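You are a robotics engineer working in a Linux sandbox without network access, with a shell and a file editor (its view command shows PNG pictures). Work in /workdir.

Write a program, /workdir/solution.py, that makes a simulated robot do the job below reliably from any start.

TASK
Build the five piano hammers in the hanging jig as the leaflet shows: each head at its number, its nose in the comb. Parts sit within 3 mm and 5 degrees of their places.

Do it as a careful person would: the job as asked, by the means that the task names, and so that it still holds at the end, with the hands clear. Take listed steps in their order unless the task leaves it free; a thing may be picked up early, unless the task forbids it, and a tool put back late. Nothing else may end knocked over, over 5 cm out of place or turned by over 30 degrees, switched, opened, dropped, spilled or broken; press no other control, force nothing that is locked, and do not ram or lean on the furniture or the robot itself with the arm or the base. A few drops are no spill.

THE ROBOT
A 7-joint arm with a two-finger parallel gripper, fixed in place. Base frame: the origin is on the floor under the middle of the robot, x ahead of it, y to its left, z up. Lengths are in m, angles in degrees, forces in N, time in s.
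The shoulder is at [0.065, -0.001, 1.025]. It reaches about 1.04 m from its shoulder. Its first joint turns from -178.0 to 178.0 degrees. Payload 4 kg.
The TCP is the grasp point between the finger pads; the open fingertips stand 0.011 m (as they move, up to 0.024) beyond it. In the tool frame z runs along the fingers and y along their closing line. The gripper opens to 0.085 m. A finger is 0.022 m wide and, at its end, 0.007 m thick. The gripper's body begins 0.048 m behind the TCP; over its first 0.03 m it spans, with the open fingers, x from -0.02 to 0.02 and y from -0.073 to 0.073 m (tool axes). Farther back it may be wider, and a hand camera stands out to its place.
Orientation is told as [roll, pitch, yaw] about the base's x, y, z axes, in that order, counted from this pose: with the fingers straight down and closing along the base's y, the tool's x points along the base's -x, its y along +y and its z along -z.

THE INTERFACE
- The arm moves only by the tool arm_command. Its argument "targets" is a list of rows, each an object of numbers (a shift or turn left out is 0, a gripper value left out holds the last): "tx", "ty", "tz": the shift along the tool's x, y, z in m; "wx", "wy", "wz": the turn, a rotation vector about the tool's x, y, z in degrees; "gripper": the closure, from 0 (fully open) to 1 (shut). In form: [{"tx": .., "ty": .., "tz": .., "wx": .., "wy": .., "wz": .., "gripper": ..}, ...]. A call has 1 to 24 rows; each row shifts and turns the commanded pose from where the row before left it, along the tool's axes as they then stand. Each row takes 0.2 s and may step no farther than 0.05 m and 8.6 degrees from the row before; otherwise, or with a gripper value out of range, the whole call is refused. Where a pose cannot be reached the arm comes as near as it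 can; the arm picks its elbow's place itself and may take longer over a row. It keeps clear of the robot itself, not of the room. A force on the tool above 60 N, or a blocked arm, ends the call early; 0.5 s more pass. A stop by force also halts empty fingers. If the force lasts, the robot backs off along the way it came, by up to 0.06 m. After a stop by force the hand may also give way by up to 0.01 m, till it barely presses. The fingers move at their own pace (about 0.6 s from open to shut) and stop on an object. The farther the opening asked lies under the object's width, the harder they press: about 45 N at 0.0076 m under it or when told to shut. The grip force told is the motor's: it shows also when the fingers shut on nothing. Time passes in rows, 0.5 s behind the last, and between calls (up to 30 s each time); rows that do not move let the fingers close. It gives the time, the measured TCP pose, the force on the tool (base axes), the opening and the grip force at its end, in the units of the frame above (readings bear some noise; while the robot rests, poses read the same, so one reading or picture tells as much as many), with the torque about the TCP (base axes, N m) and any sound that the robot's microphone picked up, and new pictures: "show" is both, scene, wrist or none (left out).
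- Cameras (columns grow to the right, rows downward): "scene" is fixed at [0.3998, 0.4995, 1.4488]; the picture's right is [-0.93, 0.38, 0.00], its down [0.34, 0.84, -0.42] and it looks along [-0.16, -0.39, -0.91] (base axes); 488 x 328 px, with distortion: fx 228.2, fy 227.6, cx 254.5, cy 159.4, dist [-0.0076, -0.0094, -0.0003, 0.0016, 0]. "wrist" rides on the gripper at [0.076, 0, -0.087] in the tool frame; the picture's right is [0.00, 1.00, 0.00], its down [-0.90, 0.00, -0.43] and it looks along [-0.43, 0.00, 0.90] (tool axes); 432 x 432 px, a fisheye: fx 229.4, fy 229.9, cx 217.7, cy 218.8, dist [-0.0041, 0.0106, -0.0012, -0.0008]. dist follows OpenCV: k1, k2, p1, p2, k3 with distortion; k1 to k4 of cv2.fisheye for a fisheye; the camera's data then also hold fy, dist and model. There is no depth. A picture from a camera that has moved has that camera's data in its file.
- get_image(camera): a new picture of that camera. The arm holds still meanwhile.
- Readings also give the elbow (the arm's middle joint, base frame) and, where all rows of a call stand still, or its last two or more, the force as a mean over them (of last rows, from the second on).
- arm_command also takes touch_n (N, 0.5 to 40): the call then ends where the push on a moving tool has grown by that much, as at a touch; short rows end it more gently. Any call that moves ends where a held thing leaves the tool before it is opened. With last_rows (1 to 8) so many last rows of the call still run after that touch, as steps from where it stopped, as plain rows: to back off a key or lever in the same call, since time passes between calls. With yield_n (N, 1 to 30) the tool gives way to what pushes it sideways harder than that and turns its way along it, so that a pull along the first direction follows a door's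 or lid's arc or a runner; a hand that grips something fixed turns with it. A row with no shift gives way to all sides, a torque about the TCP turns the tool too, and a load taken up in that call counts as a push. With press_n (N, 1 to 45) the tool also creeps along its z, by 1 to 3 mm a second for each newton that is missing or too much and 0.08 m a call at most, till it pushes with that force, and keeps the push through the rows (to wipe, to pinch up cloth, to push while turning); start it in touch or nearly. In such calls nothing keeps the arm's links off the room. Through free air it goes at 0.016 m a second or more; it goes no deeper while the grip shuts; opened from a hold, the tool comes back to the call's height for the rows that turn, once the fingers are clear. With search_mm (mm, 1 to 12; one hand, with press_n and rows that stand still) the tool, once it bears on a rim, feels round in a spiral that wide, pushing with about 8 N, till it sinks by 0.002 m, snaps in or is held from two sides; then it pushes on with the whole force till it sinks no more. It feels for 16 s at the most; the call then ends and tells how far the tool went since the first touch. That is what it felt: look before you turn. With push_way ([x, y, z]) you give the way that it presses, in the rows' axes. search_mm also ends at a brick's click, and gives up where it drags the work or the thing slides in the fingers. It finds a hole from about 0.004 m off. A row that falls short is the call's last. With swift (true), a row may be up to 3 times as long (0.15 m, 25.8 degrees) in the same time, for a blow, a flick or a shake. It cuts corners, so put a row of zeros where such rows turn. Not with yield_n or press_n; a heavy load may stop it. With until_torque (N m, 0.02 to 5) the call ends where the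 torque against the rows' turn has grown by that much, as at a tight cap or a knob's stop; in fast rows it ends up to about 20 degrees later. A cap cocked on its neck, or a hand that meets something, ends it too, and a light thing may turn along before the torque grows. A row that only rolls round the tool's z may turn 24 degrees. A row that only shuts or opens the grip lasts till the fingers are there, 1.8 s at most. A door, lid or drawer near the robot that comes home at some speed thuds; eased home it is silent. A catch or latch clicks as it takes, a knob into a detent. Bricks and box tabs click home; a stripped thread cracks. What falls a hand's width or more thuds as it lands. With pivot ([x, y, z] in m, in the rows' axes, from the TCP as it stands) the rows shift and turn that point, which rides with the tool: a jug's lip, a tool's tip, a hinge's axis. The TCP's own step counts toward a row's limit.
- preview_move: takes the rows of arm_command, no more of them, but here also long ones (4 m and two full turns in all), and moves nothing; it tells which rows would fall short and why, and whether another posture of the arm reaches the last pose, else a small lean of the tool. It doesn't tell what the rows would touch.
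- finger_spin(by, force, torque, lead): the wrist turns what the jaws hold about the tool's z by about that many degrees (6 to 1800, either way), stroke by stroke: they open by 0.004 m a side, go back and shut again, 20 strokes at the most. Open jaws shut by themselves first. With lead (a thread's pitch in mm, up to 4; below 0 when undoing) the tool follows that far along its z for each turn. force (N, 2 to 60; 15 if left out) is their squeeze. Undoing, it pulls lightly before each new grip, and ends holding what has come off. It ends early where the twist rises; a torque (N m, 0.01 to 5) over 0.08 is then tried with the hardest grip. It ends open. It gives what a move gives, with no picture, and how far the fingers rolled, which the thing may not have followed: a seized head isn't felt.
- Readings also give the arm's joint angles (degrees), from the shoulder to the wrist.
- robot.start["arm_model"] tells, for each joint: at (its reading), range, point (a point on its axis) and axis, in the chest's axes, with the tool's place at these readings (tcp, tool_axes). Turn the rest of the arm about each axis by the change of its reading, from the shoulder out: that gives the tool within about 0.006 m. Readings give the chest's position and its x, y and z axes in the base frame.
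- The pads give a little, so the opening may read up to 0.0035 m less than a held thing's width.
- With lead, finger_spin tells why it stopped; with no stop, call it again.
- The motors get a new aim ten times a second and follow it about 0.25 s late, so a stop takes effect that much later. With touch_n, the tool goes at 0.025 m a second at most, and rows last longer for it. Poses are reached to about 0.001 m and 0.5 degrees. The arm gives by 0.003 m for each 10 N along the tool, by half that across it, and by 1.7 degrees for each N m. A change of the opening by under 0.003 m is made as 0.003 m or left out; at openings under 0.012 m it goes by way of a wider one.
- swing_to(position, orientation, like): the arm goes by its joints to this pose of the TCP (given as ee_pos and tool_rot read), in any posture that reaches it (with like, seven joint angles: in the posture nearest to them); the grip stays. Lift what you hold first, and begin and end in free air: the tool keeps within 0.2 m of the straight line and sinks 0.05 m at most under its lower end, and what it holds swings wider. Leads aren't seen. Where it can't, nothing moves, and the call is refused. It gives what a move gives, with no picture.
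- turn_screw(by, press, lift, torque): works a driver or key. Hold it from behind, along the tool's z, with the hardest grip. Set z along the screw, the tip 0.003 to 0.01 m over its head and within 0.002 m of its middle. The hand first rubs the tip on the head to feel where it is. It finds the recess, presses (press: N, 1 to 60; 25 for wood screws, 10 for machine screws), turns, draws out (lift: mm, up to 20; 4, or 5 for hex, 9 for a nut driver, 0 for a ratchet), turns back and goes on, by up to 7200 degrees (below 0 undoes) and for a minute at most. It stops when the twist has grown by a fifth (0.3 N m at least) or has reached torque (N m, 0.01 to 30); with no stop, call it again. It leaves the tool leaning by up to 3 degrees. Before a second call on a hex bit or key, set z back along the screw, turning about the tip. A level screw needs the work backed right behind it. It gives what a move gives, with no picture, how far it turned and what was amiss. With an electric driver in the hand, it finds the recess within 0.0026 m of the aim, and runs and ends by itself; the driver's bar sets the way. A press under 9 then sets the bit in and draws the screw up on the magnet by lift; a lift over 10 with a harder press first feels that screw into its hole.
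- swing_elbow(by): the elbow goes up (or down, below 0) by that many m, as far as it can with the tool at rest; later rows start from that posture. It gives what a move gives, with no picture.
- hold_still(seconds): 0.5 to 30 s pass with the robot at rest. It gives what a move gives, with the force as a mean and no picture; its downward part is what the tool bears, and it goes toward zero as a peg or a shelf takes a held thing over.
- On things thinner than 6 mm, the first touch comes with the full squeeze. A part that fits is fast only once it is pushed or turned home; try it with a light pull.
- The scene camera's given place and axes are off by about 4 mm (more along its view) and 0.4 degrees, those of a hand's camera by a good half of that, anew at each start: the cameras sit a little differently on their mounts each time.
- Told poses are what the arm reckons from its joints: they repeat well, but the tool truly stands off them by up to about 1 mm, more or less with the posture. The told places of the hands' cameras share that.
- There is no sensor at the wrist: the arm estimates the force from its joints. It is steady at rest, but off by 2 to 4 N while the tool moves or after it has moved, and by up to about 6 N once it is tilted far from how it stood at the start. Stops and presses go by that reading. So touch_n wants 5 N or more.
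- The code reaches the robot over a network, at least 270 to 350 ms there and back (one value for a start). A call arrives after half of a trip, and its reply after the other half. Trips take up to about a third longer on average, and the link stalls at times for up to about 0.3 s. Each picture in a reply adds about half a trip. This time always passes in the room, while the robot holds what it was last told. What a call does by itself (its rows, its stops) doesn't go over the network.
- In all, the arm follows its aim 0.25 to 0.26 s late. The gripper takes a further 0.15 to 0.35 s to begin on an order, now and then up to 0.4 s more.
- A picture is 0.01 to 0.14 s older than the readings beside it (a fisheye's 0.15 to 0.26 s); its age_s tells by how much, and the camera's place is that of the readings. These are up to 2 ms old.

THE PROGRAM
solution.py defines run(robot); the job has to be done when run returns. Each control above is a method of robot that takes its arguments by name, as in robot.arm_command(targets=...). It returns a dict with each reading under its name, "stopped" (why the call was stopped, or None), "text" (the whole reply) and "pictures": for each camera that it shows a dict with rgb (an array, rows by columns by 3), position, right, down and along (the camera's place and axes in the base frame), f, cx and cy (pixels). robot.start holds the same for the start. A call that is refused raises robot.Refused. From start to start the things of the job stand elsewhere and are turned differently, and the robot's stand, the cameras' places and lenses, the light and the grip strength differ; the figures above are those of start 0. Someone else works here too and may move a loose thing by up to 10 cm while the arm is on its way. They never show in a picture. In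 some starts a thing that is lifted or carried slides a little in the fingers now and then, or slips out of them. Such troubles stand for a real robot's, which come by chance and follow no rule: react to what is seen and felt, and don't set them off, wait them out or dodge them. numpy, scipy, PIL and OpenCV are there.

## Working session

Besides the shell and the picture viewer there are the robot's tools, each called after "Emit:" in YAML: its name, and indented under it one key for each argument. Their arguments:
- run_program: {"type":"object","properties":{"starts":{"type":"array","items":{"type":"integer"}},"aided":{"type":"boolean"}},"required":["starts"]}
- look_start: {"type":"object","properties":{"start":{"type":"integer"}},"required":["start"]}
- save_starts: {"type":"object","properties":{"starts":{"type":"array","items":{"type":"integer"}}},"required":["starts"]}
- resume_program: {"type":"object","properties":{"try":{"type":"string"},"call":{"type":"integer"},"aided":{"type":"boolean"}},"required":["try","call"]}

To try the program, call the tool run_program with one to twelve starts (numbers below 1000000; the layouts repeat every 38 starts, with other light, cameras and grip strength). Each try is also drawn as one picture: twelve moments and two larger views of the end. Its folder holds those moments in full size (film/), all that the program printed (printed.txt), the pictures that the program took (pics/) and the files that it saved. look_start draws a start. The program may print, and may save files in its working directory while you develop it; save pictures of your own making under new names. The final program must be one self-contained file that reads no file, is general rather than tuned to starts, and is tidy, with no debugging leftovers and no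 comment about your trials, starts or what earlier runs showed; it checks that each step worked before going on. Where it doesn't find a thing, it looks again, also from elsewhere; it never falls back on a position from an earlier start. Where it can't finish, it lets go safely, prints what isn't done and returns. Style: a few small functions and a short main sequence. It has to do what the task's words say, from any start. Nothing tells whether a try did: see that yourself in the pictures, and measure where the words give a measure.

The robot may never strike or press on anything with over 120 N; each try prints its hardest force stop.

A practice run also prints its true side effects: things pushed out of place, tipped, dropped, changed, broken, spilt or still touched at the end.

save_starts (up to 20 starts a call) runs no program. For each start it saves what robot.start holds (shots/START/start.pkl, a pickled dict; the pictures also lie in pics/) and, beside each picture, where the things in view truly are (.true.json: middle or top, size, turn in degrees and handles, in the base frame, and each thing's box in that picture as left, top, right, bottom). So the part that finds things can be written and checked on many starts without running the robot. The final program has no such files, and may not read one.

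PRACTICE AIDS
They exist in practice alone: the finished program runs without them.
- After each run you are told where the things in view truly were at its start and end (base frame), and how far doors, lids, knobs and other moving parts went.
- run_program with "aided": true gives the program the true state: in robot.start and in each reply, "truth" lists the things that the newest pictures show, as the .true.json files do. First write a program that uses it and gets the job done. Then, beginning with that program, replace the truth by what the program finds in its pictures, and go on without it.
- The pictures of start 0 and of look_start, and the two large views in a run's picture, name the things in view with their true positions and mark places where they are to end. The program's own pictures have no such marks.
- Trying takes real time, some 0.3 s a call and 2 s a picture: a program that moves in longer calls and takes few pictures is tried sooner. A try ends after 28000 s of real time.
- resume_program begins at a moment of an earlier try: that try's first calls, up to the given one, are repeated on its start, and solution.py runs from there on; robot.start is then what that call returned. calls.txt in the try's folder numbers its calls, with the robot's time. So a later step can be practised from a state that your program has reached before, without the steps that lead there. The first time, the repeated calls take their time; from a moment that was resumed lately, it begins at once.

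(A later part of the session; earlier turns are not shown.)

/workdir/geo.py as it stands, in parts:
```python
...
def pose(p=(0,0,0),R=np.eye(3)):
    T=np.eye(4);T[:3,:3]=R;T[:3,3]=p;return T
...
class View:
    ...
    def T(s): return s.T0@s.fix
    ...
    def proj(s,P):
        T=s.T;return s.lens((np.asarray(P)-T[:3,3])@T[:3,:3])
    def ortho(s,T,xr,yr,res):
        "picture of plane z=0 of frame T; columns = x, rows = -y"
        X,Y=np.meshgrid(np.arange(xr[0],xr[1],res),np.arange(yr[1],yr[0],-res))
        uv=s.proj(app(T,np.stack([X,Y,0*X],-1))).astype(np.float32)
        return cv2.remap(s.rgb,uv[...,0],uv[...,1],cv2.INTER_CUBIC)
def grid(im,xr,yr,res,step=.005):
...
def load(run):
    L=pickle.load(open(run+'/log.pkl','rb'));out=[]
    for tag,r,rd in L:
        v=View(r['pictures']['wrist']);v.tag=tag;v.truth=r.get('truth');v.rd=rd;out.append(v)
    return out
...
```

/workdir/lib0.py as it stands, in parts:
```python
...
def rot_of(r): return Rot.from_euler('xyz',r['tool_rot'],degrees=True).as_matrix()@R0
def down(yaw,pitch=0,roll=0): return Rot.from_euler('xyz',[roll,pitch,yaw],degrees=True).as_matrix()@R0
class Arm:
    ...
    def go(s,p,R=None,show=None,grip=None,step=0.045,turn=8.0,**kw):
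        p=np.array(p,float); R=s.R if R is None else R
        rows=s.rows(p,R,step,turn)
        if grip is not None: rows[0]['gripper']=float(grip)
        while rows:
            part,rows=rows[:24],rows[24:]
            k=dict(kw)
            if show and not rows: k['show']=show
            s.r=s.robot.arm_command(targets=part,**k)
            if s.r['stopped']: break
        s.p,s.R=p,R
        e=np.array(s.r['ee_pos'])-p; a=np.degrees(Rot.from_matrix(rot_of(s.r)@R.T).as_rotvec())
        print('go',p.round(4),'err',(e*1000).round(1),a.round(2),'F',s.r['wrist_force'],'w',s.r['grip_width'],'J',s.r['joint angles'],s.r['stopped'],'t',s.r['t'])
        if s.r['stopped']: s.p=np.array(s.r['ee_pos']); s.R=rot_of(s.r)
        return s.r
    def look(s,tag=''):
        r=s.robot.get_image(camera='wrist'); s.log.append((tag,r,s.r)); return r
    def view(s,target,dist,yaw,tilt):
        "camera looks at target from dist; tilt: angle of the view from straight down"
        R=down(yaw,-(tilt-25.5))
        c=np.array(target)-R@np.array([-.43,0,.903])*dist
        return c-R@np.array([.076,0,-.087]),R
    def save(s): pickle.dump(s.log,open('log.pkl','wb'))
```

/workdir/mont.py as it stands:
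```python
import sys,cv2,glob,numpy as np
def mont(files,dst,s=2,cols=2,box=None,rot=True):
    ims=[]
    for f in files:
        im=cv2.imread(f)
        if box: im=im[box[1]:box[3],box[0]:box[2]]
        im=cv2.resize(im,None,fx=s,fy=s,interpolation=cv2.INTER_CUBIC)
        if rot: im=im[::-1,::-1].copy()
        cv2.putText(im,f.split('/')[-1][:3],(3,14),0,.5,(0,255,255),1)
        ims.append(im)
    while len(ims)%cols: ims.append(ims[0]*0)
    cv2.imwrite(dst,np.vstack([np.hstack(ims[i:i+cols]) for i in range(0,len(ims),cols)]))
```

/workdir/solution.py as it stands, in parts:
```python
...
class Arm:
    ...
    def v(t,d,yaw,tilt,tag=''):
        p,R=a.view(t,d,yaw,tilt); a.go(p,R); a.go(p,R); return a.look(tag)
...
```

View /workdir/v/a.png

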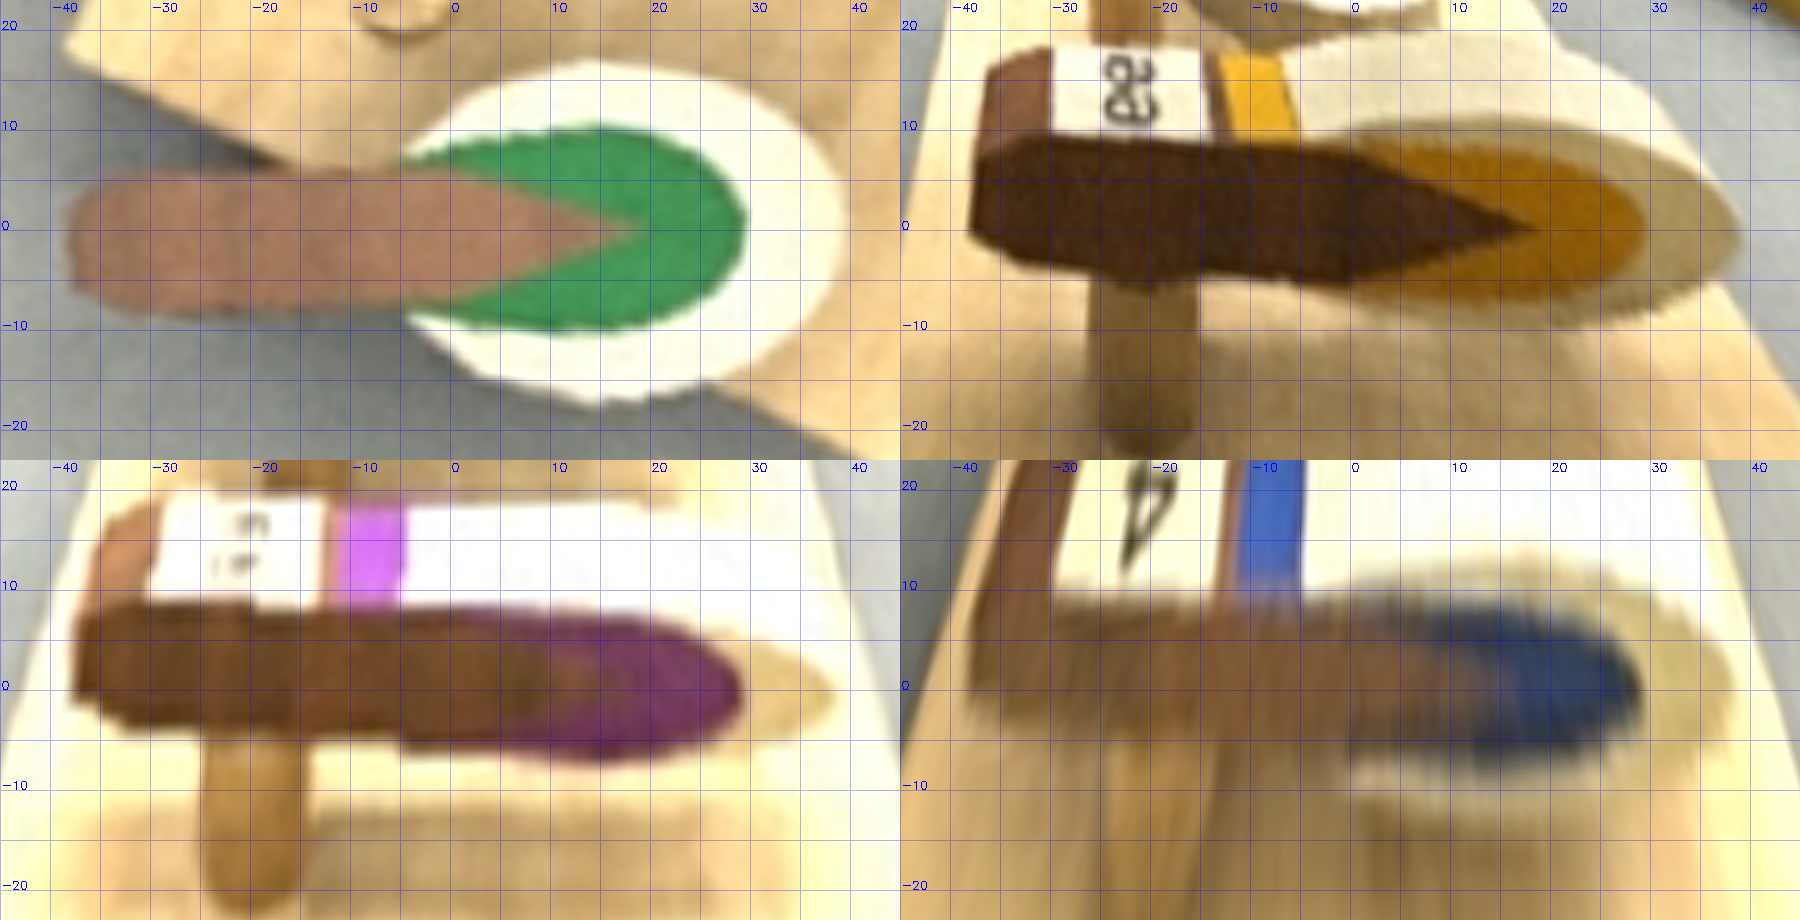

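```bash
cd /workdir; cat >> lib0.py <<'E'
    def grip(s,w):
        s.r=s.robot.arm_command(targets=[{'gripper':float(np.clip(1-w/.085,0,1))}]); print('grip',w,s.r['grip_width'],s.r['grip_force'],s.r['wrist_force'],s.r['ee_pos'],'t',s.r['t'])
    def settle(s,p,R=None,n=2):
        p=np.array(p,float);s.go(p,R)
        s.r=s.robot.arm_command(targets=[{},{}]);print('   settled',((np.array(s.r['ee_pos'])-p)*1000).round(1),s.r['wrist_force'])
    def say(s): print('   >>',s.r['text'].replace('\n','; ')[:900])
    def sync(s): s.p=np.array(s.r['ee_pos']); s.R=rot_of(s.r)
def u(a): return np.array([np.cos(np.radians(a)),np.sin(np.radians(a)),0])
Z=np.array([0,0,1.])
E
cat lib0.py > solution.py; cat >> solution.py <<'E'
def run(robot):
    a=Arm(robot)
    J=np.array([.4804,.1695,.74])
    def tr(name):
        for t in a.look(name)['truth']:
            if t['name']==name and np.linalg.norm(np.array(t['centre'][:2])-a.p[:2])<.04: print('   truth',t['centre'],t['yaw'],t['tilt'],t['foot_top_z'])
    a.go([.33,.3,1.0],down(-18),grip=.6)
    B=np.array([.317,.291,.74])+.013*u(-18)
    a.settle(B+.1*Z); a.look('pre'); a.settle(B+.0424*Z); a.look('at'); a.grip(0); a.look('held')
    a.go(B+.15*Z); a.look('held')
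    P=J+[0,.084,0]
    a.go(P+[-.04,0,.15],down(0)); a.settle(P+.078*Z); a.look('over')
    a.settle(P+.073*Z)
    for i in range(9):
        a.go(a.p-.002*Z)
        if a.r['wrist_force'][2]>8: break
    tr('hammer butt')
    for d in ((.001,0,0),(.001,0,0),(-.003,0,0),(-.001,0,0),(.002,.001,0),(0,.001,0),(0,-.003,0),(0,-.001,0),(0,.002,0)): a.go(a.p+d)
    a.grip(.025); tr('hammer butt')
    a.go(P+[0,0,.1]); a.look('placed'); a.go(P+[-.02,0,.22])
    S=np.array([.394,.343,.861])
    a.go(S+.07*Z,down(13)); a.look('pre'); a.settle(S+.0064*Z); a.look('at'); a.grip(0); a.look('held')
    a.go(a.p+.04*Z,step=.01); a.go(a.p+.1*Z); a.look('held')
    a.go(P+.25*Z,down(0)); a.settle(P+(.06+.1214)*Z); a.look('over')
    a.settle(P+(.056+.1214)*Z)
    for i in range(14):
        a.go(a.p-.002*Z)
        if a.r['wrist_force'][2]>25: break
    tr('hammer shank')
    a.grip(.025); tr('hammer shank')
    a.go(P+[0,0,.25]); a.look('placed')
    a.go([.47,-.09,1.0],down(-78),grip=.68)
    H=np.array([.475,-.096,.780])-.0215*u(-78)
    a.settle(H+.08*Z); a.look('pre'); a.settle(H+.019*Z,down(-78,3)); a.look('at'); a.grip(0); a.look('held')
    a.go(a.p+.03*Z,step=.01); a.go(a.p+.2*Z); a.look('held')
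    a.go(P+.25*Z,down(0)); a.settle(P+(.17+.019)*Z); a.look('over')
    a.settle(P+(.16+.019)*Z); a.look('over')
    for i in range(12):
        a.go(a.p-.002*Z)
        if a.r['wrist_force'][2]>25: break
    tr('hammer head')
    a.grip(.025); tr('hammer head')
    a.go(P+[0,0,.25]); tr('hammer head')
    p,R=a.view(P+[.02,0,.13],.17,-60,55); a.go(p+.05*Z,R); a.go(p); a.look('done')
    a.save()
E
```

```text
(no output)
```

Emit:
run_program:
  starts: [0]
  aided: true

```text
start 0: the program ran to its end; ended at 117 s after 107 calls; force stops 0; side effects: none; picture: runs/006_start0/film.png
truly, at the start (base frame, m): hammer butt middle [0.345, 0.183, 0.758], turned -6.0 degrees; hammer shank middle [0.394, 0.343, 0.803], turned -77.0 degrees; hammer head middle [0.51, 0.062, 0.774], turned -147.0 degrees; hammer butt middle [0.317, 0.291, 0.758], turned -108.0 degrees; hammer shank middle [0.433, 0.352, 0.803], turned -77.0 degrees; hammer head middle [0.368, -0.114, 0.759], turned 118.0 degrees; hammer butt middle [0.302, 0.434, 0.758], turned -126.0 degrees; hammer shank middle [0.472, 0.36, 0.803], turned -77.0 degrees; hammer head middle [0.561, -0.078, 0.778], turned -168.0 degrees; hammer butt middle [0.507, 0.458, 0.758], turned 141.0 degrees; hammer shank middle [0.511, 0.369, 0.803], turned -77.0 degrees; hammer head middle [0.432, -0.105, 0.778], turned -168.0 degrees; hammer butt middle [0.383, 0.211, 0.758], turned 0.0 degrees; hammer shank middle [0.55, 0.378, 0.803], turned -77.0 degrees; hammer head middle [0.475, -0.096, 0.778], turned -168.0 degrees
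truly, at the end (base frame, m): hammer butt middle [0.345, 0.183, 0.758], turned -6.0 degrees; hammer shank middle [0.43, 0.217, 0.76], turned -164.0 degrees; hammer head middle [0.51, 0.062, 0.774], turned -147.0 degrees; hammer butt middle [0.464, 0.254, 0.77], turned -90.0 degrees; hammer shank middle [0.433, 0.352, 0.803], turned -77.0 degrees; hammer head middle [0.368, -0.114, 0.759], turned 118.0 degrees; hammer butt middle [0.302, 0.434, 0.758], turned -126.0 degrees; hammer shank middle [0.472, 0.36, 0.803], turned -77.0 degrees; hammer head middle [0.561, -0.078, 0.778], turned -168.0 degrees; hammer butt middle [0.507, 0.458, 0.758], turned 141.0 degrees; hammer shank middle [0.511, 0.369, 0.803], turned -77.0 degrees; hammer head middle [0.432, -0.105, 0.778], turned -168.0 degrees; hammer butt middle [0.383, 0.211, 0.758], turned 0.0 degrees; hammer shank middle [0.55, 0.378, 0.803], turned -77.0 degrees; hammer head middle [0.5, 0.253, 0.779], turned -90.0 degrees; shank block middle [0.472, 0.36, 0.754], turned -77.0 degrees
[-0.2, 0.3, -0.1]
go [0.4804 0.2535 0.917 ] err [ 0.1 -0.4 -0.6] [ 0.2 -0.  -0.1] F [-0.1, 1.3, -0.6] w 0.0106 J [35.1, 31.3, 6.7, 89.1, -4.2, 59.8, 152.7] None t 97.0
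go [0.4804 0.2535 0.915 ] err [ 0.1 -0.2 -0.7] [ 0.2 -0.  -0.1] F [-0.7, 1.6, -0.2] w 0.0106 J [35.1, 31.4, 6.6, 89.2, -4.2, 59.5, 152.7] None t 98.0
go [0.4804 0.2535 0.913 ] err [ 0.1 -0.2 -0.6] [ 0.2 -0.  -0.1] F [-0.2, 1.4, -0.3] w 0.0106 J [35.0, 31.6, 6.6, 89.4, -4.2, 59.2, 152.7] None t 99.0
go [0.4804 0.2535 0.911 ] err [ 0.1 -0.4 -0.5] [ 0.2 -0.  -0.1] F [0.0, 1.6, 0.1] w 0.0106 J [35.0, 31.7, 6.6, 89.6, -4.2, 58.9, 152.7] None t 100.0
go [0.4804 0.2535 0.909 ] err [ 0.2 -0.4 -0.7] [ 0.1 -0.  -0.1] F [0.0, 1.2, -0.1] w 0.0106 J [35.0, 31.8, 6.5, 89.8, -4.2, 58.6, 152.7] None t 101.1
go [0.4804 0.2535 0.907 ] err [ 0.  -0.3 -0.4] [ 0.2 -0.  -0.1] F [0.2, 1.0, 0.0] w 0.0106 J [34.9, 32.0, 6.5, 89.9, -4.2, 58.3, 152.7] None t 102.1
go [0.4804 0.2535 0.905 ] err [ 0.2 -0.4 -0.5] [ 0.2 -0.  -0.1] F [0.4, 0.7, -0.5] w 0.0106 J [34.9, 32.1, 6.4, 90.1, -4.2, 58.0, 152.7] None t 103.2
go [0.4804 0.2535 0.903 ] err [ 0.4 -0.3 -0.5] [ 0.2 -0.  -0.1] F [-0.3, 1.3, -0.4] w 0.0106 J [34.9, 32.3, 6.4, 90.2, -4.2, 57.7, 152.7] None t 104.2
go [0.4804 0.2535 0.901 ] err [ 0.2 -0.4 -0.6] [ 0.2 -0.  -0.1] F [-0.4, 1.1, 0.0] w 0.0106 J [34.8, 32.4, 6.3, 90.4, -4.2, 57.4, 152.7] None t 105.3
go [0.4804 0.2535 0.899 ] err [ 0.1 -0.2 -0.5] [ 0.2 -0.  -0.1] F [-0.3, 0.9, 0.1] w 0.0106 J [34.8, 32.6, 6.3, 90.5, -4.2, 57.1, 152.7] None t 106.3
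go [0.4804 0.2535 0.897 ] err [ 0.2 -0.5 -0.4] [ 0.2 -0.  -0.1] F [-0.4, 0.7, 0.6] w 0.0106 J [34.8, 32.7, 6.2, 90.7, -4.2, 56.8, 152.7] None t 107.4
go [0.4804 0.2535 0.895 ] err [ 0.2 -0.4 -0.7] [ 0.1  0.1 -0.1] F [-0.2, 0.6, 0.6] w 0.0106 J [34.8, 32.9, 6.2, 90.9, -4.2, 56.5, 152.7] None t 108.4
   truth [0.503, 0.253, 0.876] -90.0 0 [0.867, 0.884]
grip 0.025 0.0251 0.1 [-0.1, 0.6, 0.6] [0.4808, 0.2532, 0.8947] t 110.3
   truth [0.5, 0.253, 0.779] -90.0 44 [0.747, 0.812]
go [0.4804 0.2535 0.99  ] err [ 0.1 -0.5  0.1] [ 0.2 -0.1 -0.1] F [1.8, 1.2, 0.5] w 0.0251 J [35.4, 27.0, 7.3, 81.6, -3.7, 71.4, 152.2] None t 112.2
   truth [0.5, 0.253, 0.779] -90.0 44 [0.747, 0.812]
go [0.4853 0.2797 0.9793] err [ 0.3 -0.4  0.2] [ 0.26 -0.25 -0.1 ] F [0.1, 1.2, 0.9] w 0.0251 J [65.7, 37.5, 29.0, 76.7, 12.1, 75.5, 75.1] None t 115.4
go [0.4853 0.2797 0.9293] err [ 0.  0. -0.] [ 0.13 -0.23  0.05] F [-1.3, 0.5, 1.7] w 0.0251 J [66.2, 40.8, 29.4, 81.1, 10.9, 68.6, 73.3] None t 116.6
```

```bash
cd /workdir; sed -e 's/ J \[.*\] / /' runs/006_start0/printed.txt | head -72 | cut -c1-130; python3 -c "
from mont import *
F=sorted(glob.glob('runs/006_start0/pics/*wrist.png'))[1:]
print(len(F))
mont([F[i] for i in (0,2,4,5,7,8,10,12,13,16,18,20)],'v/a.png',2,4,(100,130,340,370))
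"
```

```text
go [0.33 0.3  1.  ] err [ 0.3 -0.8 -0.1] [0.09 0.29 0.  ] F [0.8, 1.9, 0.1] w 0.0338 None t 1.9
go [0.3294 0.287  0.84  ] err [ 0.1 -0.3 -0.3] [-0.19  0.06 -0.  ] F [0.7, 0.1, 0.4] w 0.0338 None t 3.5
   settled [ 0.1 -0.2  0.2] [0.9, 0.3, 0.6]
go [0.3294 0.287  0.7824] err [ 0.2  0.1 -0.6] [-0.19  0.06 -0.  ] F [0.8, 2.4, 1.4] w 0.0338 None t 6.5
   settled [ 0.3 -0.1  0. ] [0.6, 2.3, 1.4]
grip 0 0.0122 44.5 [0.7, 2.2, 1.5] [0.3296, 0.2868, 0.7823] t 9.6
go [0.3294 0.287  0.89  ] err [ 0.2 -0.2 -0.3] [-0.03 -0.1   0.  ] F [-1.2, 1.0, -0.9] w 0.0122 None t 11.7
go [0.4404 0.2535 0.89  ] err [ 0.5 -0.1  0.3] [ 0.1  0.1 -0. ] F [1.4, 0.5, 1.4] w 0.0122 None t 13.6
go [0.4804 0.2535 0.818 ] err [0.3 0.  0.6] [-0.  -0.4 -0.1] F [-1.0, 0.4, 4.7] w 0.0122 None t 15.1
   settled [0.1 0.  0.7] [0.2, 0.3, 3.7]
go [0.4804 0.2535 0.813 ] err [1.2 0.2 5.3] [ 0.1 -1.  -0.2] F [-0.4, -1.4, 10.2] w 0.0122 None t 17.8
   settled [1.2 0.1 5.2] [0.0, -1.5, 9.2]
go [0.4804 0.2535 0.811 ] err [1.9 0.4 6.9] [ 0.2 -1.5 -0.2] F [-0.9, -1.5, 12.0] w 0.0122 None t 20.0
   truth [0.47, 0.254, 0.793] -90.0 1 [0.774, 0.812]
go [0.4814 0.2535 0.811 ] err [1.2 0.5 6.7] [ 0.2 -1.7 -0.2] F [-2.1, -2.2, 12.2] w 0.0122 None t 21.6
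go [0.4824 0.2535 0.811 ] err [0.4 0.4 6.7] [ 0.2 -1.9 -0.3] F [-4.8, -2.4, 13.1] w 0.0122 None t 22.6
go [0.4794 0.2535 0.811 ] err [2.5 0.2 6.8] [ 0.1 -1.2 -0.3] F [0.2, -0.4, 11.0] w 0.0122 None t 23.6
go [0.4784 0.2535 0.811 ] err [3.4 0.2 6.9] [ 0.1 -1.1 -0.2] F [1.5, -0.4, 11.5] w 0.0122 None t 24.6
go [0.4804 0.2545 0.811 ] err [ 2.  -0.4  6.6] [ 0.3 -1.5 -0.3] F [-0.6, -2.7, 11.3] w 0.0122 None t 25.7
go [0.4804 0.2555 0.811 ] err [ 2.1 -1.3  6.7] [ 0.39 -1.6  -0.39] F [-2.4, -3.3, 12.1] w 0.0122 None t 26.7
go [0.4804 0.2525 0.811 ] err [1.8 1.3 6.5] [ 0.1 -1.4 -0.2] F [-0.5, 0.2, 11.0] w 0.0122 None t 27.8
go [0.4804 0.2515 0.811 ] err [2.  2.  6.4] [-0.  -1.5 -0.1] F [-0.9, 2.1, 9.9] w 0.0122 None t 28.8
go [0.4804 0.2535 0.811 ] err [2.  0.4 6.4] [ 0.2 -1.6 -0.2] F [-1.9, -0.4, 11.3] w 0.0122 None t 29.9
grip 0.025 0.0251 0.0 [-0.5, 0.6, -0.8] [0.4823, 0.2538, 0.8174] t 31.9
   truth [0.465, 0.254, 0.77] -89.0 37 [0.741, 0.798]
go [0.4804 0.2535 0.84  ] err [ 0.1 -0.3  0.6] [-0.2 -0.1 -0.2] F [1.3, 0.0, -0.5] w 0.0251 None t 33.5
go [0.4604 0.2535 0.96  ] err [-0.8  0.1  0.2] [-0.1 -0.1 -0.1] F [-1.1, 0.6, 0.4] w 0.0251 None t 35.6
go [0.394 0.343 0.931] err [ 0.3 -0.4 -0.5] [-0.2  -0.04 -0.5 ] F [-1.2, 1.4, 0.3] w 0.0251 None t 37.0
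go [0.394  0.343  0.8674] err [-0.1  0.2 -0.2] [-0.22  0.05  0.1 ] F [1.0, 0.7, 1.8] w 0.0251 None t 38.7
   settled [0.  0.2 0.2] [0.9, 0.7, 1.4]
grip 0 0.0057 42.6 [1.0, 0.6, 1.5] [0.394, 0.3432, 0.8675] t 41.9
go [0.394  0.343  0.9074] err [ 0.4 -0.8  0.8] [-0.1  -0.02  0.1 ] F [0.3, 1.1, -0.4] w 0.0057 None t 44.3
go [0.394  0.343  1.0074] err [-0.3 -0.3 -0.1] [-0.19 -0.05  0.1 ] F [1.0, 0.4, 0.5] w 0.0057 None t 45.9
go [0.4804 0.2535 0.99  ] err [ 0.8 -0.1  0.2] [0.2 0.  0. ] F [0.6, 1.3, 0.3] w 0.0057 None t 47.8
go [0.4804 0.2535 0.9214] err [ 0.2 -0.3 -0.1] [ 0.1 -0.2  0.1] F [0.6, 0.2, -1.4] w 0.0057 None t 49.0
   settled [ 0.2 -0.2 -0.3] [0.6, 0.3, -1.2]
go [0.4804 0.2535 0.9174] err [ 0.3 -0.5  0. ] [ 0.  -0.2  0.1] F [0.4, 0.2, -1.0] w 0.0057 None t 51.8
   settled [ 0.4 -0.5  0.1] [0.4, 0.2, -1.1]
go [0.4804 0.2535 0.9154] err [ 0.3 -0.3 -0.3] [ 0.  -0.2  0.1] F [0.5, 0.2, -1.1] w 0.0057 None t 54.0
go [0.4804 0.2535 0.9134] err [ 0.4 -0.2 -0.1] [ 0.  -0.2  0.1] F [1.1, -0.3, -0.5] w 0.0057 None t 55.1
go [0.4804 0.2535 0.9114] err [-0.5  0.3 -0.4] [ 0.  -0.2  0.1] F [1.2, 0.0, 0.0] w 0.0057 None t 56.1
go [0.4804 0.2535 0.9094] err [0.2 0.1 0.1] [ 0.  -0.3  0.1] F [1.5, 0.1, 1.2] w 0.0057 None t 57.1
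go [0.4804 0.2535 0.9074] err [0.6 0.  1. ] [ 0.1 -0.4  0.1] F [1.3, 0.5, 2.1] w 0.0057 None t 58.2
go [0.4804 0.2535 0.9054] err [-0.1  0.   1.3] [ 0.1 -0.4  0.1] F [0.8, 0.0, 3.0] w 0.0057 None t 59.2
go [0.4804 0.2535 0.9034] err [0.4 0.3 3. ] [ 0.  -0.3  0.1] F [0.5, -0.1, 6.7] w 0.0057 None t 60.2
go [0.4804 0.2535 0.9014] err [0.3 0.  4.8] [ 0.2 -0.3  0.1] F [0.6, 0.3, 8.7] w 0.0057 None t 61.2
go [0.4804 0.2535 0.8994] err [0.6 0.3 6.7] [ 0.2 -0.4  0.1] F [-0.5, -0.4, 15.7] w 0.0057 None t 62.3
go [0.4804 0.2535 0.8974] err [1.  0.7 8.5] [ 0.2 -0.5  0.1] F [-0.1, 0.0, 15.7] w 0.0057 None t 63.3
go [0.4804 0.2535 0.8954] err [-0.4 -0.4 -0.2] [ 0.  -0.2  0.1] F [1.7, 0.7, -1.2] w 0.0057 None t 64.3
go [0.4804 0.2535 0.8934] err [ 0.1 -0.6 -0.3] [ 0.  -0.2  0.1] F [2.0, 1.2, -1.4] w 0.0057 None t 65.4
go [0.4804 0.2535 0.8914] err [ 0.3 -0.5 -0.4] [ 0.  -0.2  0.1] F [1.8, 1.1, -1.4] w 0.0057 None t 66.4
go [0.4804 0.2535 0.8894] err [ 0.7 -0.5 -0.1] [ 0.1 -0.3  0.1] F [2.3, 0.1, -0.9] w 0.0057 None t 67.4
   truth [0.488, 0.253, 0.826] -94.0 8 [0.768, 0.883]
grip 0.025 0.0247 0.0 [2.1, -0.1, -1.0] [0.4805, 0.2533, 0.8893] t 69.1
go [0.4804 0.2535 0.99  ] err [-0.1 -0.6  0.3] [0.3 0.1 0.1] F [1.4, -0.6, -0.9] w 0.0247 None t 71.2
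go [ 0.47 -0.09  1.  ] err [-0.7 -0.6 -0.6] [-0.02  0.1   0.  ] F [0.6, 1.1, -0.1] w 0.0281 None t 74.7
go [ 0.4705 -0.075   0.86  ] err [ 0.2 -0.6 -0.6] [-0.04  0.2  -0.1 ] F [0.6, -0.1, 0.4] w 0.0281 None t 76.4
   settled [-0.  -0.4 -0.1] [0.5, 0.0, 0.4]
go [ 0.4705 -0.075   0.799 ] err [ 0.1  0.3 -1.2] [0. 0. 0.] F [1.6, -0.7, 0.1] w 0.0281 None t 79.4
   settled [ 0.1  0.2 -0.7] [1.9, -1.2, 0.2]
grip 0 0.0106 44.2 [2.1, -1.2, 0.1] [0.4706, -0.0748, 0.7982] t 82.8
go [ 0.4705 -0.075   0.829 ] err [-0.2 -0.2 -0.5] [-0.08 -0.12 -0.01] F [1.5, -1.0, 0.9] w 0.0106 None t 84.9
go [ 0.4705 -0.075   1.029 ] err [-0.7 -0.7 -0.1] [-0.08 -0.12  0.09] F [0.5, 0.9, 0.3] w 0.0106 None t 86.7
go [0.4804 0.2535 0.99  ] err [-0.3  0.1 -1.1] [ 0.1  0.1 -0.1] F [0.8, 2.4, -1.1] w 0.0106 None t 90.1
go [0.4804 0.2535 0.929 ] err [ 0.5 -0.7 -0.4] [ 0.2 -0.  -0.1] F [-0.8, 0.2, 0.0] w 0.0106 None t 91.4
   settled [ 0.5 -0.5 -0.1] [-0.6, 0.4, -0.5]
go [0.4804 0.2535 0.919 ] err [ 0.   0.1 -0.4] [ 0.2 -0.  -0.1] F [-0.3, 0.4, -0.1] w 0.0106 None t 94.2
   settled [ 0.3 -0.2 -0.3] [-0.2, 0.3, -0.1]
go [0.4804 0.2535 0.917 ] err [ 0.1 -0.4 -0.6] [ 0.2 -0.  -0.1] F [-0.1, 1.3, -0.6] w 0.0106 None t 97.0
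go [0.4804 0.2535 0.915 ] err [ 0.1 -0.2 -0.7] [ 0.2 -0.  -0.1] F [-0.7, 1.6, -0.2] w 0.0106 None t 98.0
go [0.4804 0.2535 0.913 ] err [ 0.1 -0.2 -0.6] [ 0.2 -0.  -0.1] F [-0.2, 1.4, -0.3] w 0.0106 None t 99.0
go [0.4804 0.2535 0.911 ] err [ 0.1 -0.4 -0.5] [ 0.2 -0.  -0.1] F [0.0, 1.6, 0.1] w 0.0106 None t 100.0
26
```

View /workdir/v/a.png

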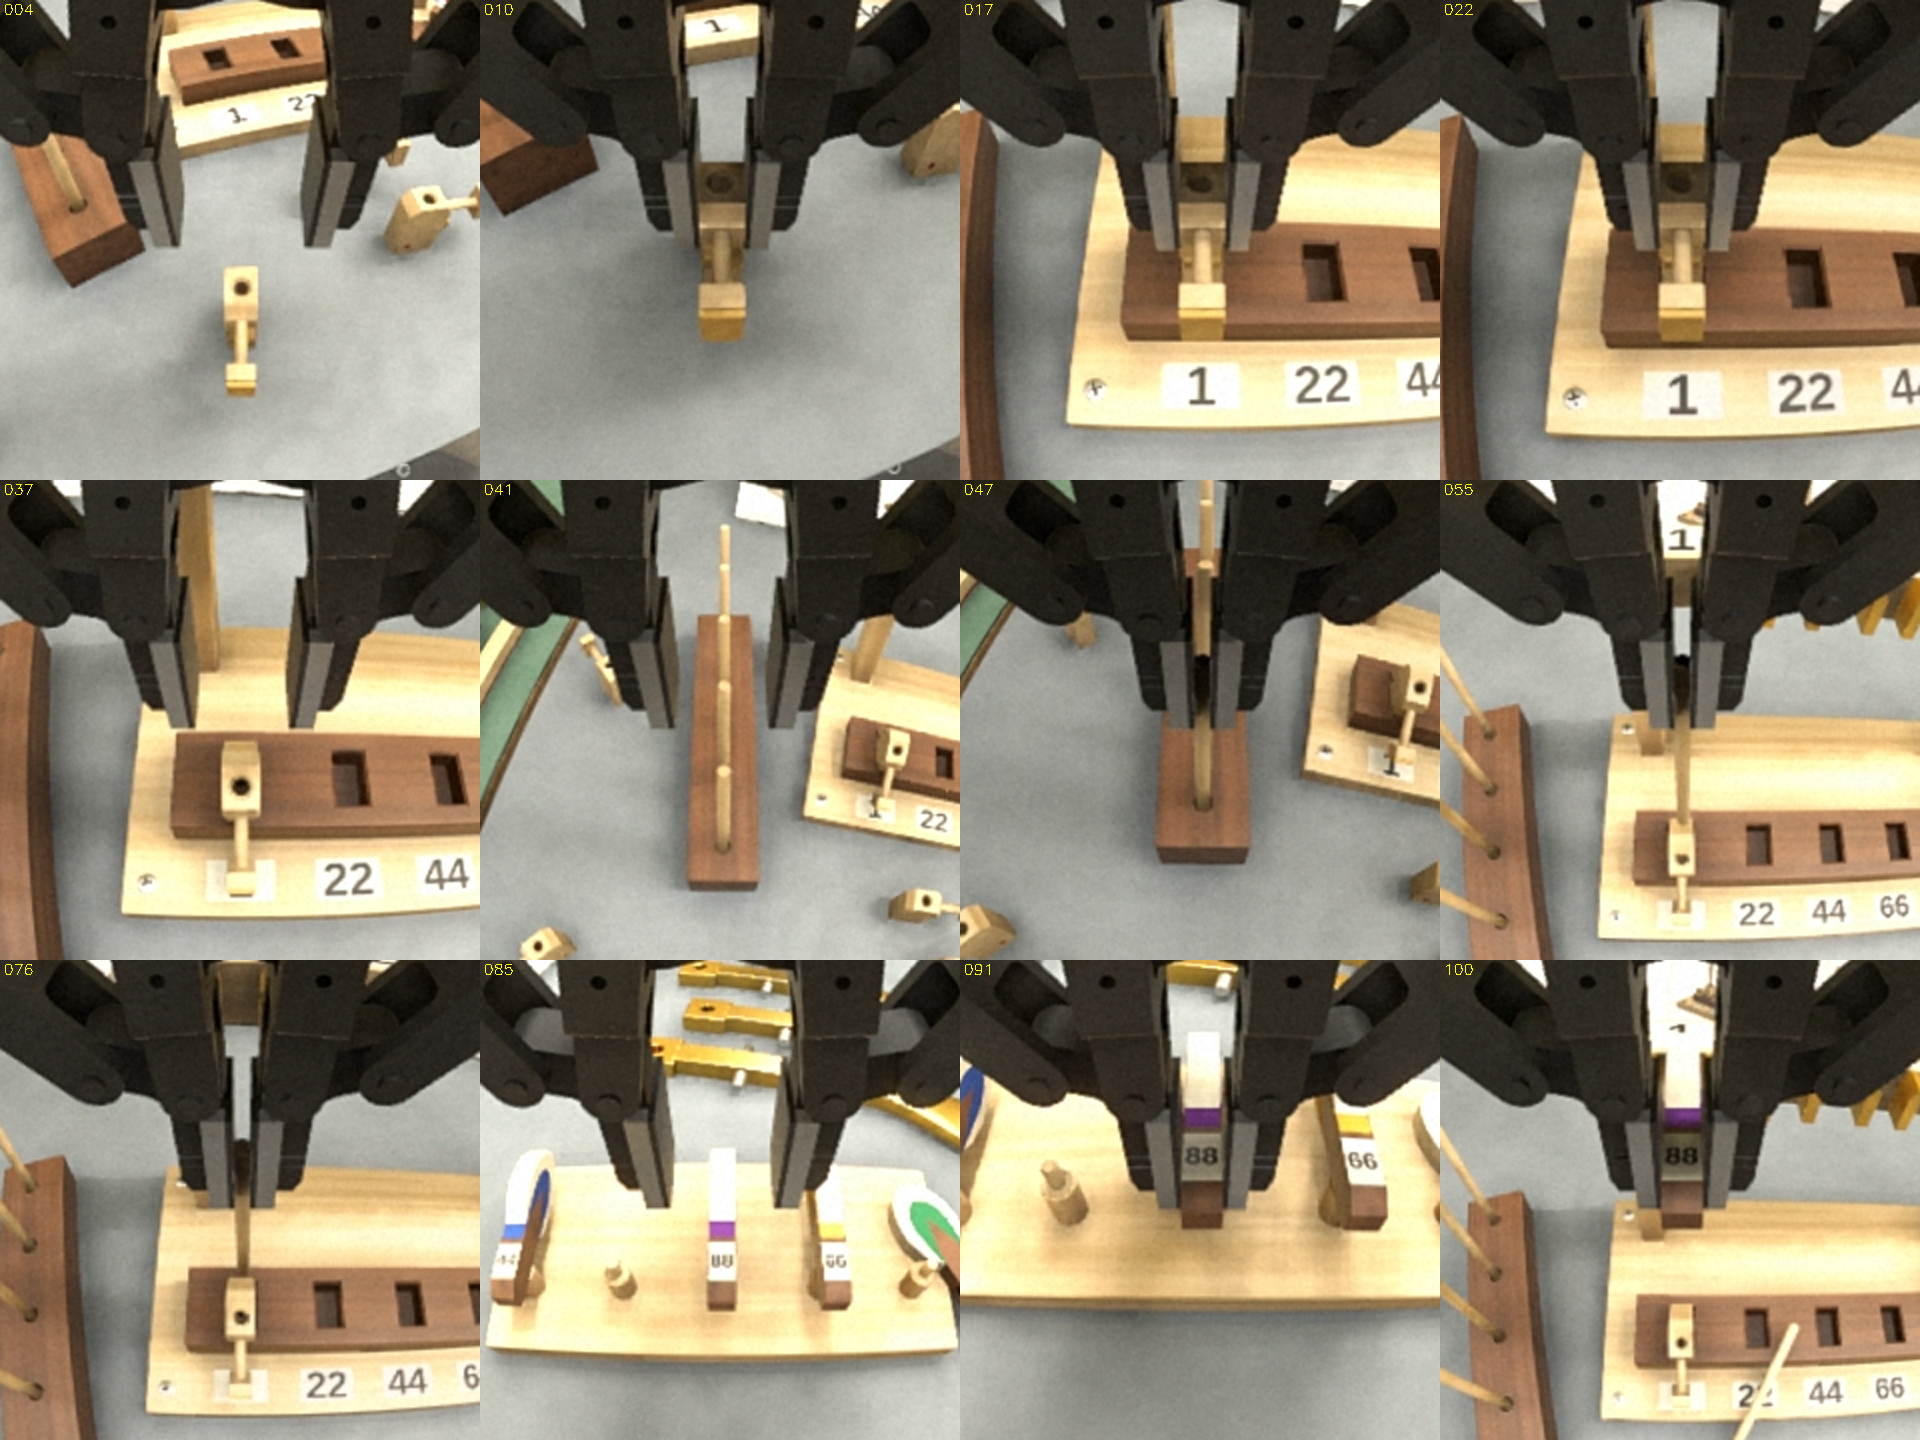

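```bash
cd /workdir; cat lib0.py > solution.py; cat >> solution.py <<'E'
def run(robot):
    a=Arm(robot)
    for yaw in (0,-45,-90,-135,-180):
        a.go([.42,.16,1.26],down(yaw,0,0),grip=.85)
        a.log.append(('s',robot.get_image(camera='scene'),a.r))
    for yaw,pitch,roll,g in ((-90,-60,0,.85),(0,0,50,.85),(0,0,50,0),(-90,-60,0,0)):
        a.go([.42,.22,1.2],down(yaw,pitch,roll),grip=g)
        a.log.append(('s',robot.get_image(camera='scene'),a.r))
    a.save()
E
python3 - <<'E'
import pickle,numpy as np
from geo import *
import lib0
ims=[]
for i in range(38):
    d=pickle.load(open(f'shots/{i}/start.pkl','rb'));v=View(d['pictures']['scene'])
    p=np.array(d['ee_pos'])+[0,0,.08];uv=v.proj(p);w=p-v.T[:3,3];dist=np.linalg.norm(w)
    if 50<uv[0]<440 and 40<uv[1]<290 and dist<.6: print(i,uv.round(),dist.round(2),(w/dist).round(2))
E
```

```text
0 [391. 150.] 0.39 [-0.63 -0.17 -0.76]
1 [366.  42.] 0.56 [-0.04 -0.92 -0.38]
5 [283.  50.] 0.53 [ 0.36 -0.76 -0.54]
9 [335.  55.] 0.58 [ 0.37 -0.8  -0.46]
14 [117.  80.] 0.4 [-0.66  0.31 -0.68]
15 [162.  58.] 0.43 [ 0.37 -0.91 -0.18]
18 [330. 206.] 0.38 [ 0.02 -0.73 -0.68]
21 [416. 132.] 0.36 [ 0.35 -0.89 -0.3 ]
24 [356.  80.] 0.43 [ 0.12  0.68 -0.73]
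25 [355. 127.] 0.15 [-0.13 -0.56 -0.82]
26 [403.  49.] 0.43 [ 0.22  0.83 -0.51]
27 [329.  63.] 0.5 [ 0.46  0.7  -0.55]
29 [385.  60.] 0.4 [ 0.45 -0.88 -0.15]
31 [262.  96.] 0.3 [ 0.14 -0.95 -0.27]
33 [280.  64.] 0.28 [ 0.63 -0.72 -0.29]
37 [120. 117.] 0.48 [-0.65  0.41 -0.64]
```

```bash
cd /workdir; python3 -c "
import pickle
for i in (29,31,33,21): 
    p=pickle.load(open(f'shots/{i}/start.pkl','rb'))['pictures']['scene'];print(i,p['position'],p['along'])"
cat lib0.py > solution.py; cat >> solution.py <<'E'
def run(robot):
    a=Arm(robot)
    c=robot.start['pictures']['scene']; al=np.array(c['along']); az=np.degrees(np.arctan2(al[1],al[0]))
    p=np.array(c['position'])+.36*u(az)-.2*Z
    for dy,g in ((90,.85),(0,.85),(0,0),(90,0)):
        a.go(p,down(az+dy if dy else az),grip=g); a.go(p)
        a.log.append(('s',robot.get_image(camera='scene'),a.r))
    a.save()
E
```

```text
29 [0.0509 0.6494 1.2893] [ 0.6818 -0.5071 -0.5273]
31 [0.0502 0.649  1.2894] [ 0.1506 -0.8414 -0.519 ]
33 [0.0507 0.4993 1.2892] [ 0.5647 -0.5134 -0.6462]
21 [0.051  0.6495 1.2894] [ 0.756  -0.4354 -0.4888]
```

Emit:
run_program:
  starts: [29]

```text
start 29: the program ran to its end; ended at 17 s after 12 calls; force stops 0; side effects: none; picture: runs/007_start29/film.png
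truly, at the start (base frame, m): hammer butt middle [0.287, 0.208, 0.758], turned 106.0 degrees; hammer shank middle [0.414, 0.371, 0.803], turned -95.0 degrees; hammer head middle [0.462, 0.031, 0.76], turned 104.0 degrees; hammer butt middle [0.36, 0.344, 0.758], turned 176.0 degrees; hammer shank middle [0.454, 0.368, 0.803], turned -95.0 degrees; hammer head middle [0.328, 0.055, 0.754], turned 36.0 degrees; hammer butt middle [0.372, 0.49, 0.758], turned 172.0 degrees; hammer shank middle [0.494, 0.365, 0.803], turned -95.0 degrees; hammer head middle [0.513, -0.1, 0.778], turned 171.0 degrees; hammer butt middle [0.256, 0.446, 0.758], turned 1.0 degrees; hammer shank middle [0.534, 0.361, 0.803], turned -95.0 degrees; hammer head middle [0.383, -0.08, 0.778], turned 171.0 degrees; hammer butt middle [0.364, 0.436, 0.758], turned 100.0 degrees; hammer shank middle [0.574, 0.358, 0.803], turned -95.0 degrees; hammer head middle [0.426, -0.087, 0.778], turned 171.0 degrees
truly, at the end (base frame, m): hammer butt middle [0.287, 0.208, 0.758], turned 106.0 degrees; hammer shank middle [0.414, 0.371, 0.803], turned -95.0 degrees; hammer head middle [0.462, 0.031, 0.76], turned 104.0 degrees; hammer butt middle [0.36, 0.344, 0.758], turned 176.0 degrees; hammer shank middle [0.454, 0.368, 0.803], turned -95.0 degrees; hammer head middle [0.328, 0.055, 0.754], turned 36.0 degrees; hammer butt middle [0.372, 0.49, 0.758], turned 172.0 degrees; hammer shank middle [0.494, 0.365, 0.803], turned -95.0 degrees; hammer head middle [0.513, -0.1, 0.778], turned 171.0 degrees; hammer butt middle [0.256, 0.446, 0.758], turned 1.0 degrees; hammer shank middle [0.534, 0.361, 0.803], turned -95.0 degrees; hammer head middle [0.383, -0.08, 0.778], turned 171.0 degrees; hammer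 butt middle [0.364, 0.436, 0.758], turned 100.0 degrees; hammer shank middle [0.574, 0.358, 0.803], turned -95.0 degrees; hammer head middle [0.426, -0.087, 0.778], turned 171.0 degrees; shank block middle [0.494, 0.365, 0.754], turned -95.0 degrees
go [0.3398 0.4346 1.0893] err [ 0.  -0.2 -0.6] [-0.04  0.28  0.14] F [0.6, 1.4, -0.5] w 0.0125 J [52.9, 29.3, -7.7, 59.9, 3.5, 91.2, 173.9] None t 2.1
go [0.3398 0.4346 1.0893] err [-0.1 -0.7 -0.6] [0.12 0.16 0.14] F [0.4, 0.5, -0.6] w 0.0125 J [52.9, 29.0, -7.7, 60.4, 3.5, 90.8, 173.9] None t 3.1
go [0.3398 0.4346 1.0893] err [-0.4 -0.2 -0.6] [-0.04  0.28 -0.06] F [1.4, -0.1, -0.7] w 0.0125 J [63.5, 28.8, 12.4, 60.6, -6.1, 91.3, 90.5] None t 6.9
go [0.3398 0.4346 1.0893] err [-0.4 -0.2 -0.5] [0.04 0.22 0.04] F [1.6, -0.2, -0.6] w 0.0125 J [63.5, 28.8, 12.3, 60.6, -6.1, 91.3, 90.6] None t 7.9
go [0.3398 0.4346 1.0893] err [-0.4 -0.2 -0.6] [0.04 0.22 0.04] F [1.6, -0.2, -0.5] w 0.0851 J [63.5, 28.8, 12.3, 60.6, -6.1, 91.2, 90.6] None t 10.6
go [0.3398 0.4346 1.0893] err [-0.4 -0.2 -0.6] [0.04 0.22 0.04] F [1.6, -0.2, -0.5] w 0.0851 J [63.5, 28.8, 12.3, 60.6, -6.1, 91.2, 90.6] None t 11.7
go [0.3398 0.4346 1.0893] err [ 0.1  0.1 -0.1] [0.2  0.1  0.14] F [2.0, 0.9, -0.4] w 0.0851 J [53.0, 29.1, -7.4, 60.1, 3.4, 90.9, 174.0] None t 15.3
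go [0.3398 0.4346 1.0893] err [0.1 0.2 0. ] [0.2  0.1  0.04] F [2.0, 1.0, -0.2] w 0.0851 J [53.1, 29.1, -7.4, 60.1, 3.4, 90.9, 173.9] None t 16.4
```

```bash
cd /workdir; python3 - <<'E'
from geo import *
import lib0
L=pickle.load(open('runs/007_start29/log.pkl','rb'));ims=[]
for k in (0,1,2):
    _,r,rd=L[k];v=View(r['pictures']['scene']);v.rgb=(255*(v.rgb/255.)**.55).astype(np.uint8)
    T=pose(rd['ee_pos'],lib0.rot_of(rd))
    side=np.array([[1,0,0],[0,0,1],[0,-1,0.]]) if k in(0,3) else np.array([[0,0,-1],[1,0,0],[0,-1,0.]])
    xr,yr=(-.12,.12),(-.04,.26)
    ims.append(grid(v.ortho(T@pose(R=side),xr,yr,.0004),xr,yr,.0004,.01))
save('v/a.png',np.hstack(ims))
E
```

```text
(no output)
```

View /workdir/v/a.png

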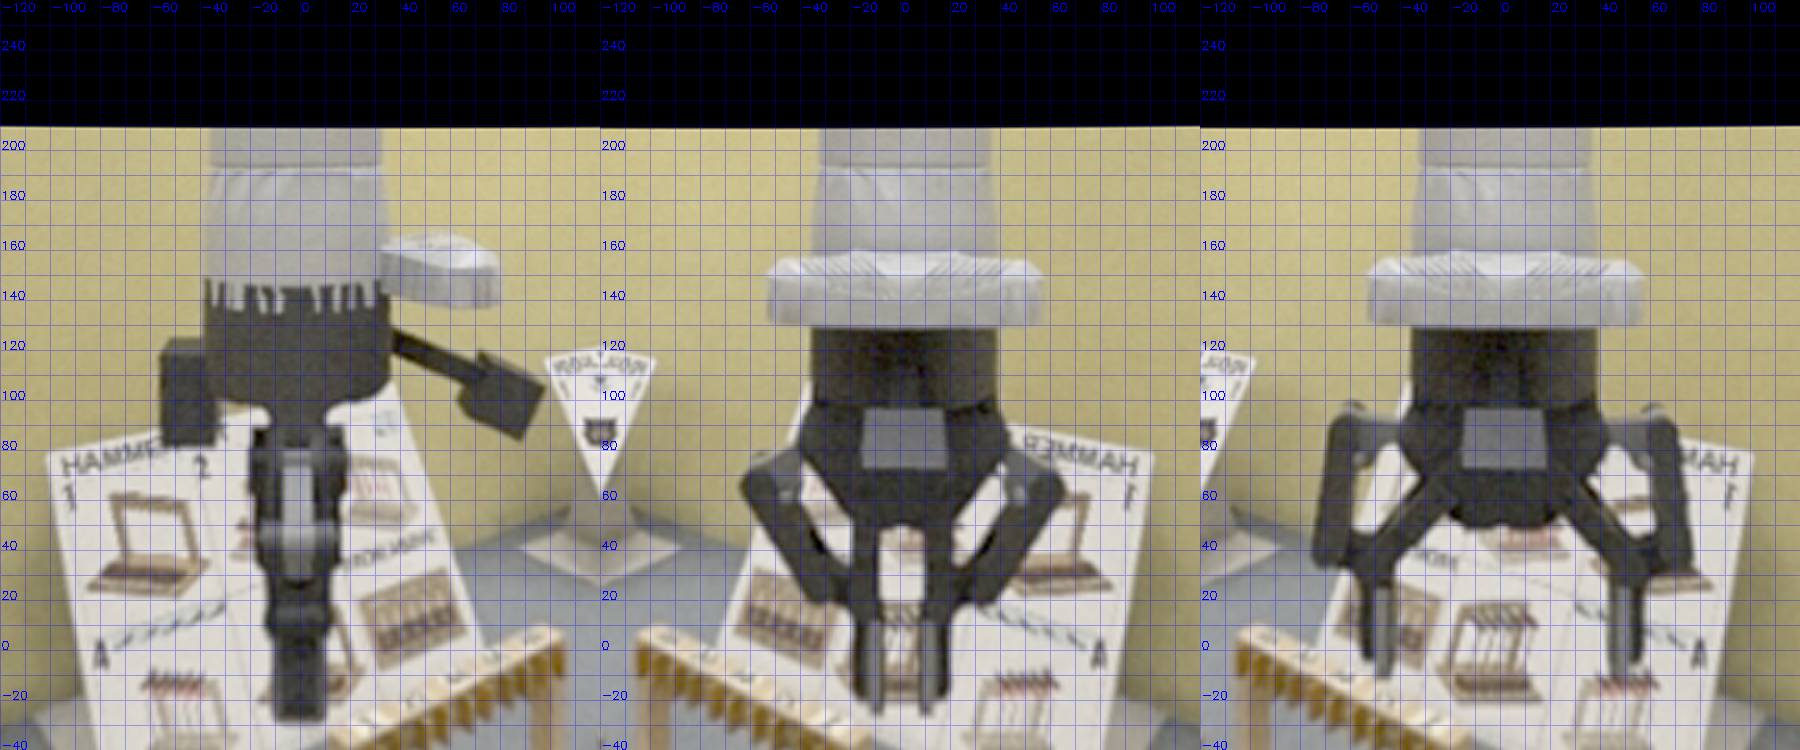

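```bash
cd /workdir; sed -i "s/,'J',s.r\['joint angles'\]//" lib0.py; cat lib0.py > solution.py; cat >> solution.py <<'E'
def run(robot):
    a=Arm(robot)
    J=np.array([.4804,.1695,.74])
    def tr(name):
        for t in a.look(name)['truth']:
            if t['name']==name and np.linalg.norm(np.array(t['centre'][:2])-a.p[:2])<.04: print('   truth',t['centre'],t['yaw'],t['tilt'],t['foot_top_z'])
    a.go([.33,.3,1.0],down(-18,-10),grip=.6)
    B=np.array([.317,.291,.74])+.013*u(-18)
    a.settle(B+.1*Z-.002*u(-18)); a.look('pre'); a.settle(B+.0424*Z-.002*u(-18)); a.look('at'); a.grip(0); a.look('held')
    a.go(B+.15*Z); a.look('held')
    P=J+[0,.084,0]
    a.go(P+[-.04,0,.15],down(0,-10)); a.settle(P+[-.002,0,.078]); a.look('over')
    a.settle(P+[-.002,0,.073])
    for i in range(12):
        a.go(a.p-.002*Z)
        if a.r['wrist_force'][2]>8: break
    tr('hammer butt')
    for d in ((0,0,.004),(.002,0,0),(.002,0,0),(-.006,0,0),(-.002,0,0),(.004,.002,0),(0,.002,0),(0,-.006,0),(0,-.002,0),(0,.004,0)): a.go(a.p+d)
    a.grip(.025); tr('hammer butt')
    a.go(P+[-.01,0,.1]); a.look('placed'); a.go(P+[-.04,0,.22])
    S=np.array([.394,.343,.861])
    a.go(S+.07*Z,down(13)); a.look('pre'); a.settle(S+.0064*Z); a.look('at'); a.grip(0); a.look('held')
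    a.go(a.p+.04*Z,step=.01); a.go(a.p+.1*Z); a.look('held')
    a.go(P+.25*Z,down(0)); a.settle(P+(.06+.1214)*Z); a.look('over')
    a.settle(P+(.056+.1214)*Z)
    for i in range(16):
        a.go(a.p-.002*Z)
        if a.r['wrist_force'][2]>20: break
    tr('hammer shank')
    a.go(a.p+.008*Z)
    a.grip(.025); tr('hammer shank')
    a.go(P+[0,0,.25]); a.look('placed')
    a.go([.47,-.09,1.0],down(-78),grip=.68)
    H=np.array([.475,-.096,.780])-.0215*u(-78)
    a.settle(H+.08*Z); a.look('pre'); a.settle(H+.019*Z,down(-78,3)); a.look('at'); a.grip(0); a.look('held')
    a.go(a.p+.03*Z,step=.01); a.go(a.p+.2*Z); a.look('held')
    a.go(P+.25*Z,down(0)); a.settle(P+(.18+.019)*Z); a.look('over')
    a.settle(P+(.168+.019)*Z); a.look('over')
    for i in range(16):
        a.go(a.p-.002*Z)
        if a.r['wrist_force'][2]>20: break
    tr('hammer head')
    a.go(a.p+.008*Z)
    a.grip(.025); tr('hammer head')
    a.go(P+[0,0,.25]); tr('hammer head')
    p,R=a.view(P+[.02,0,.13],.17,-60,55); a.go(p+.05*Z,R); a.go(p); a.look('done')
    a.save()
E
```

```text
(no output)
```

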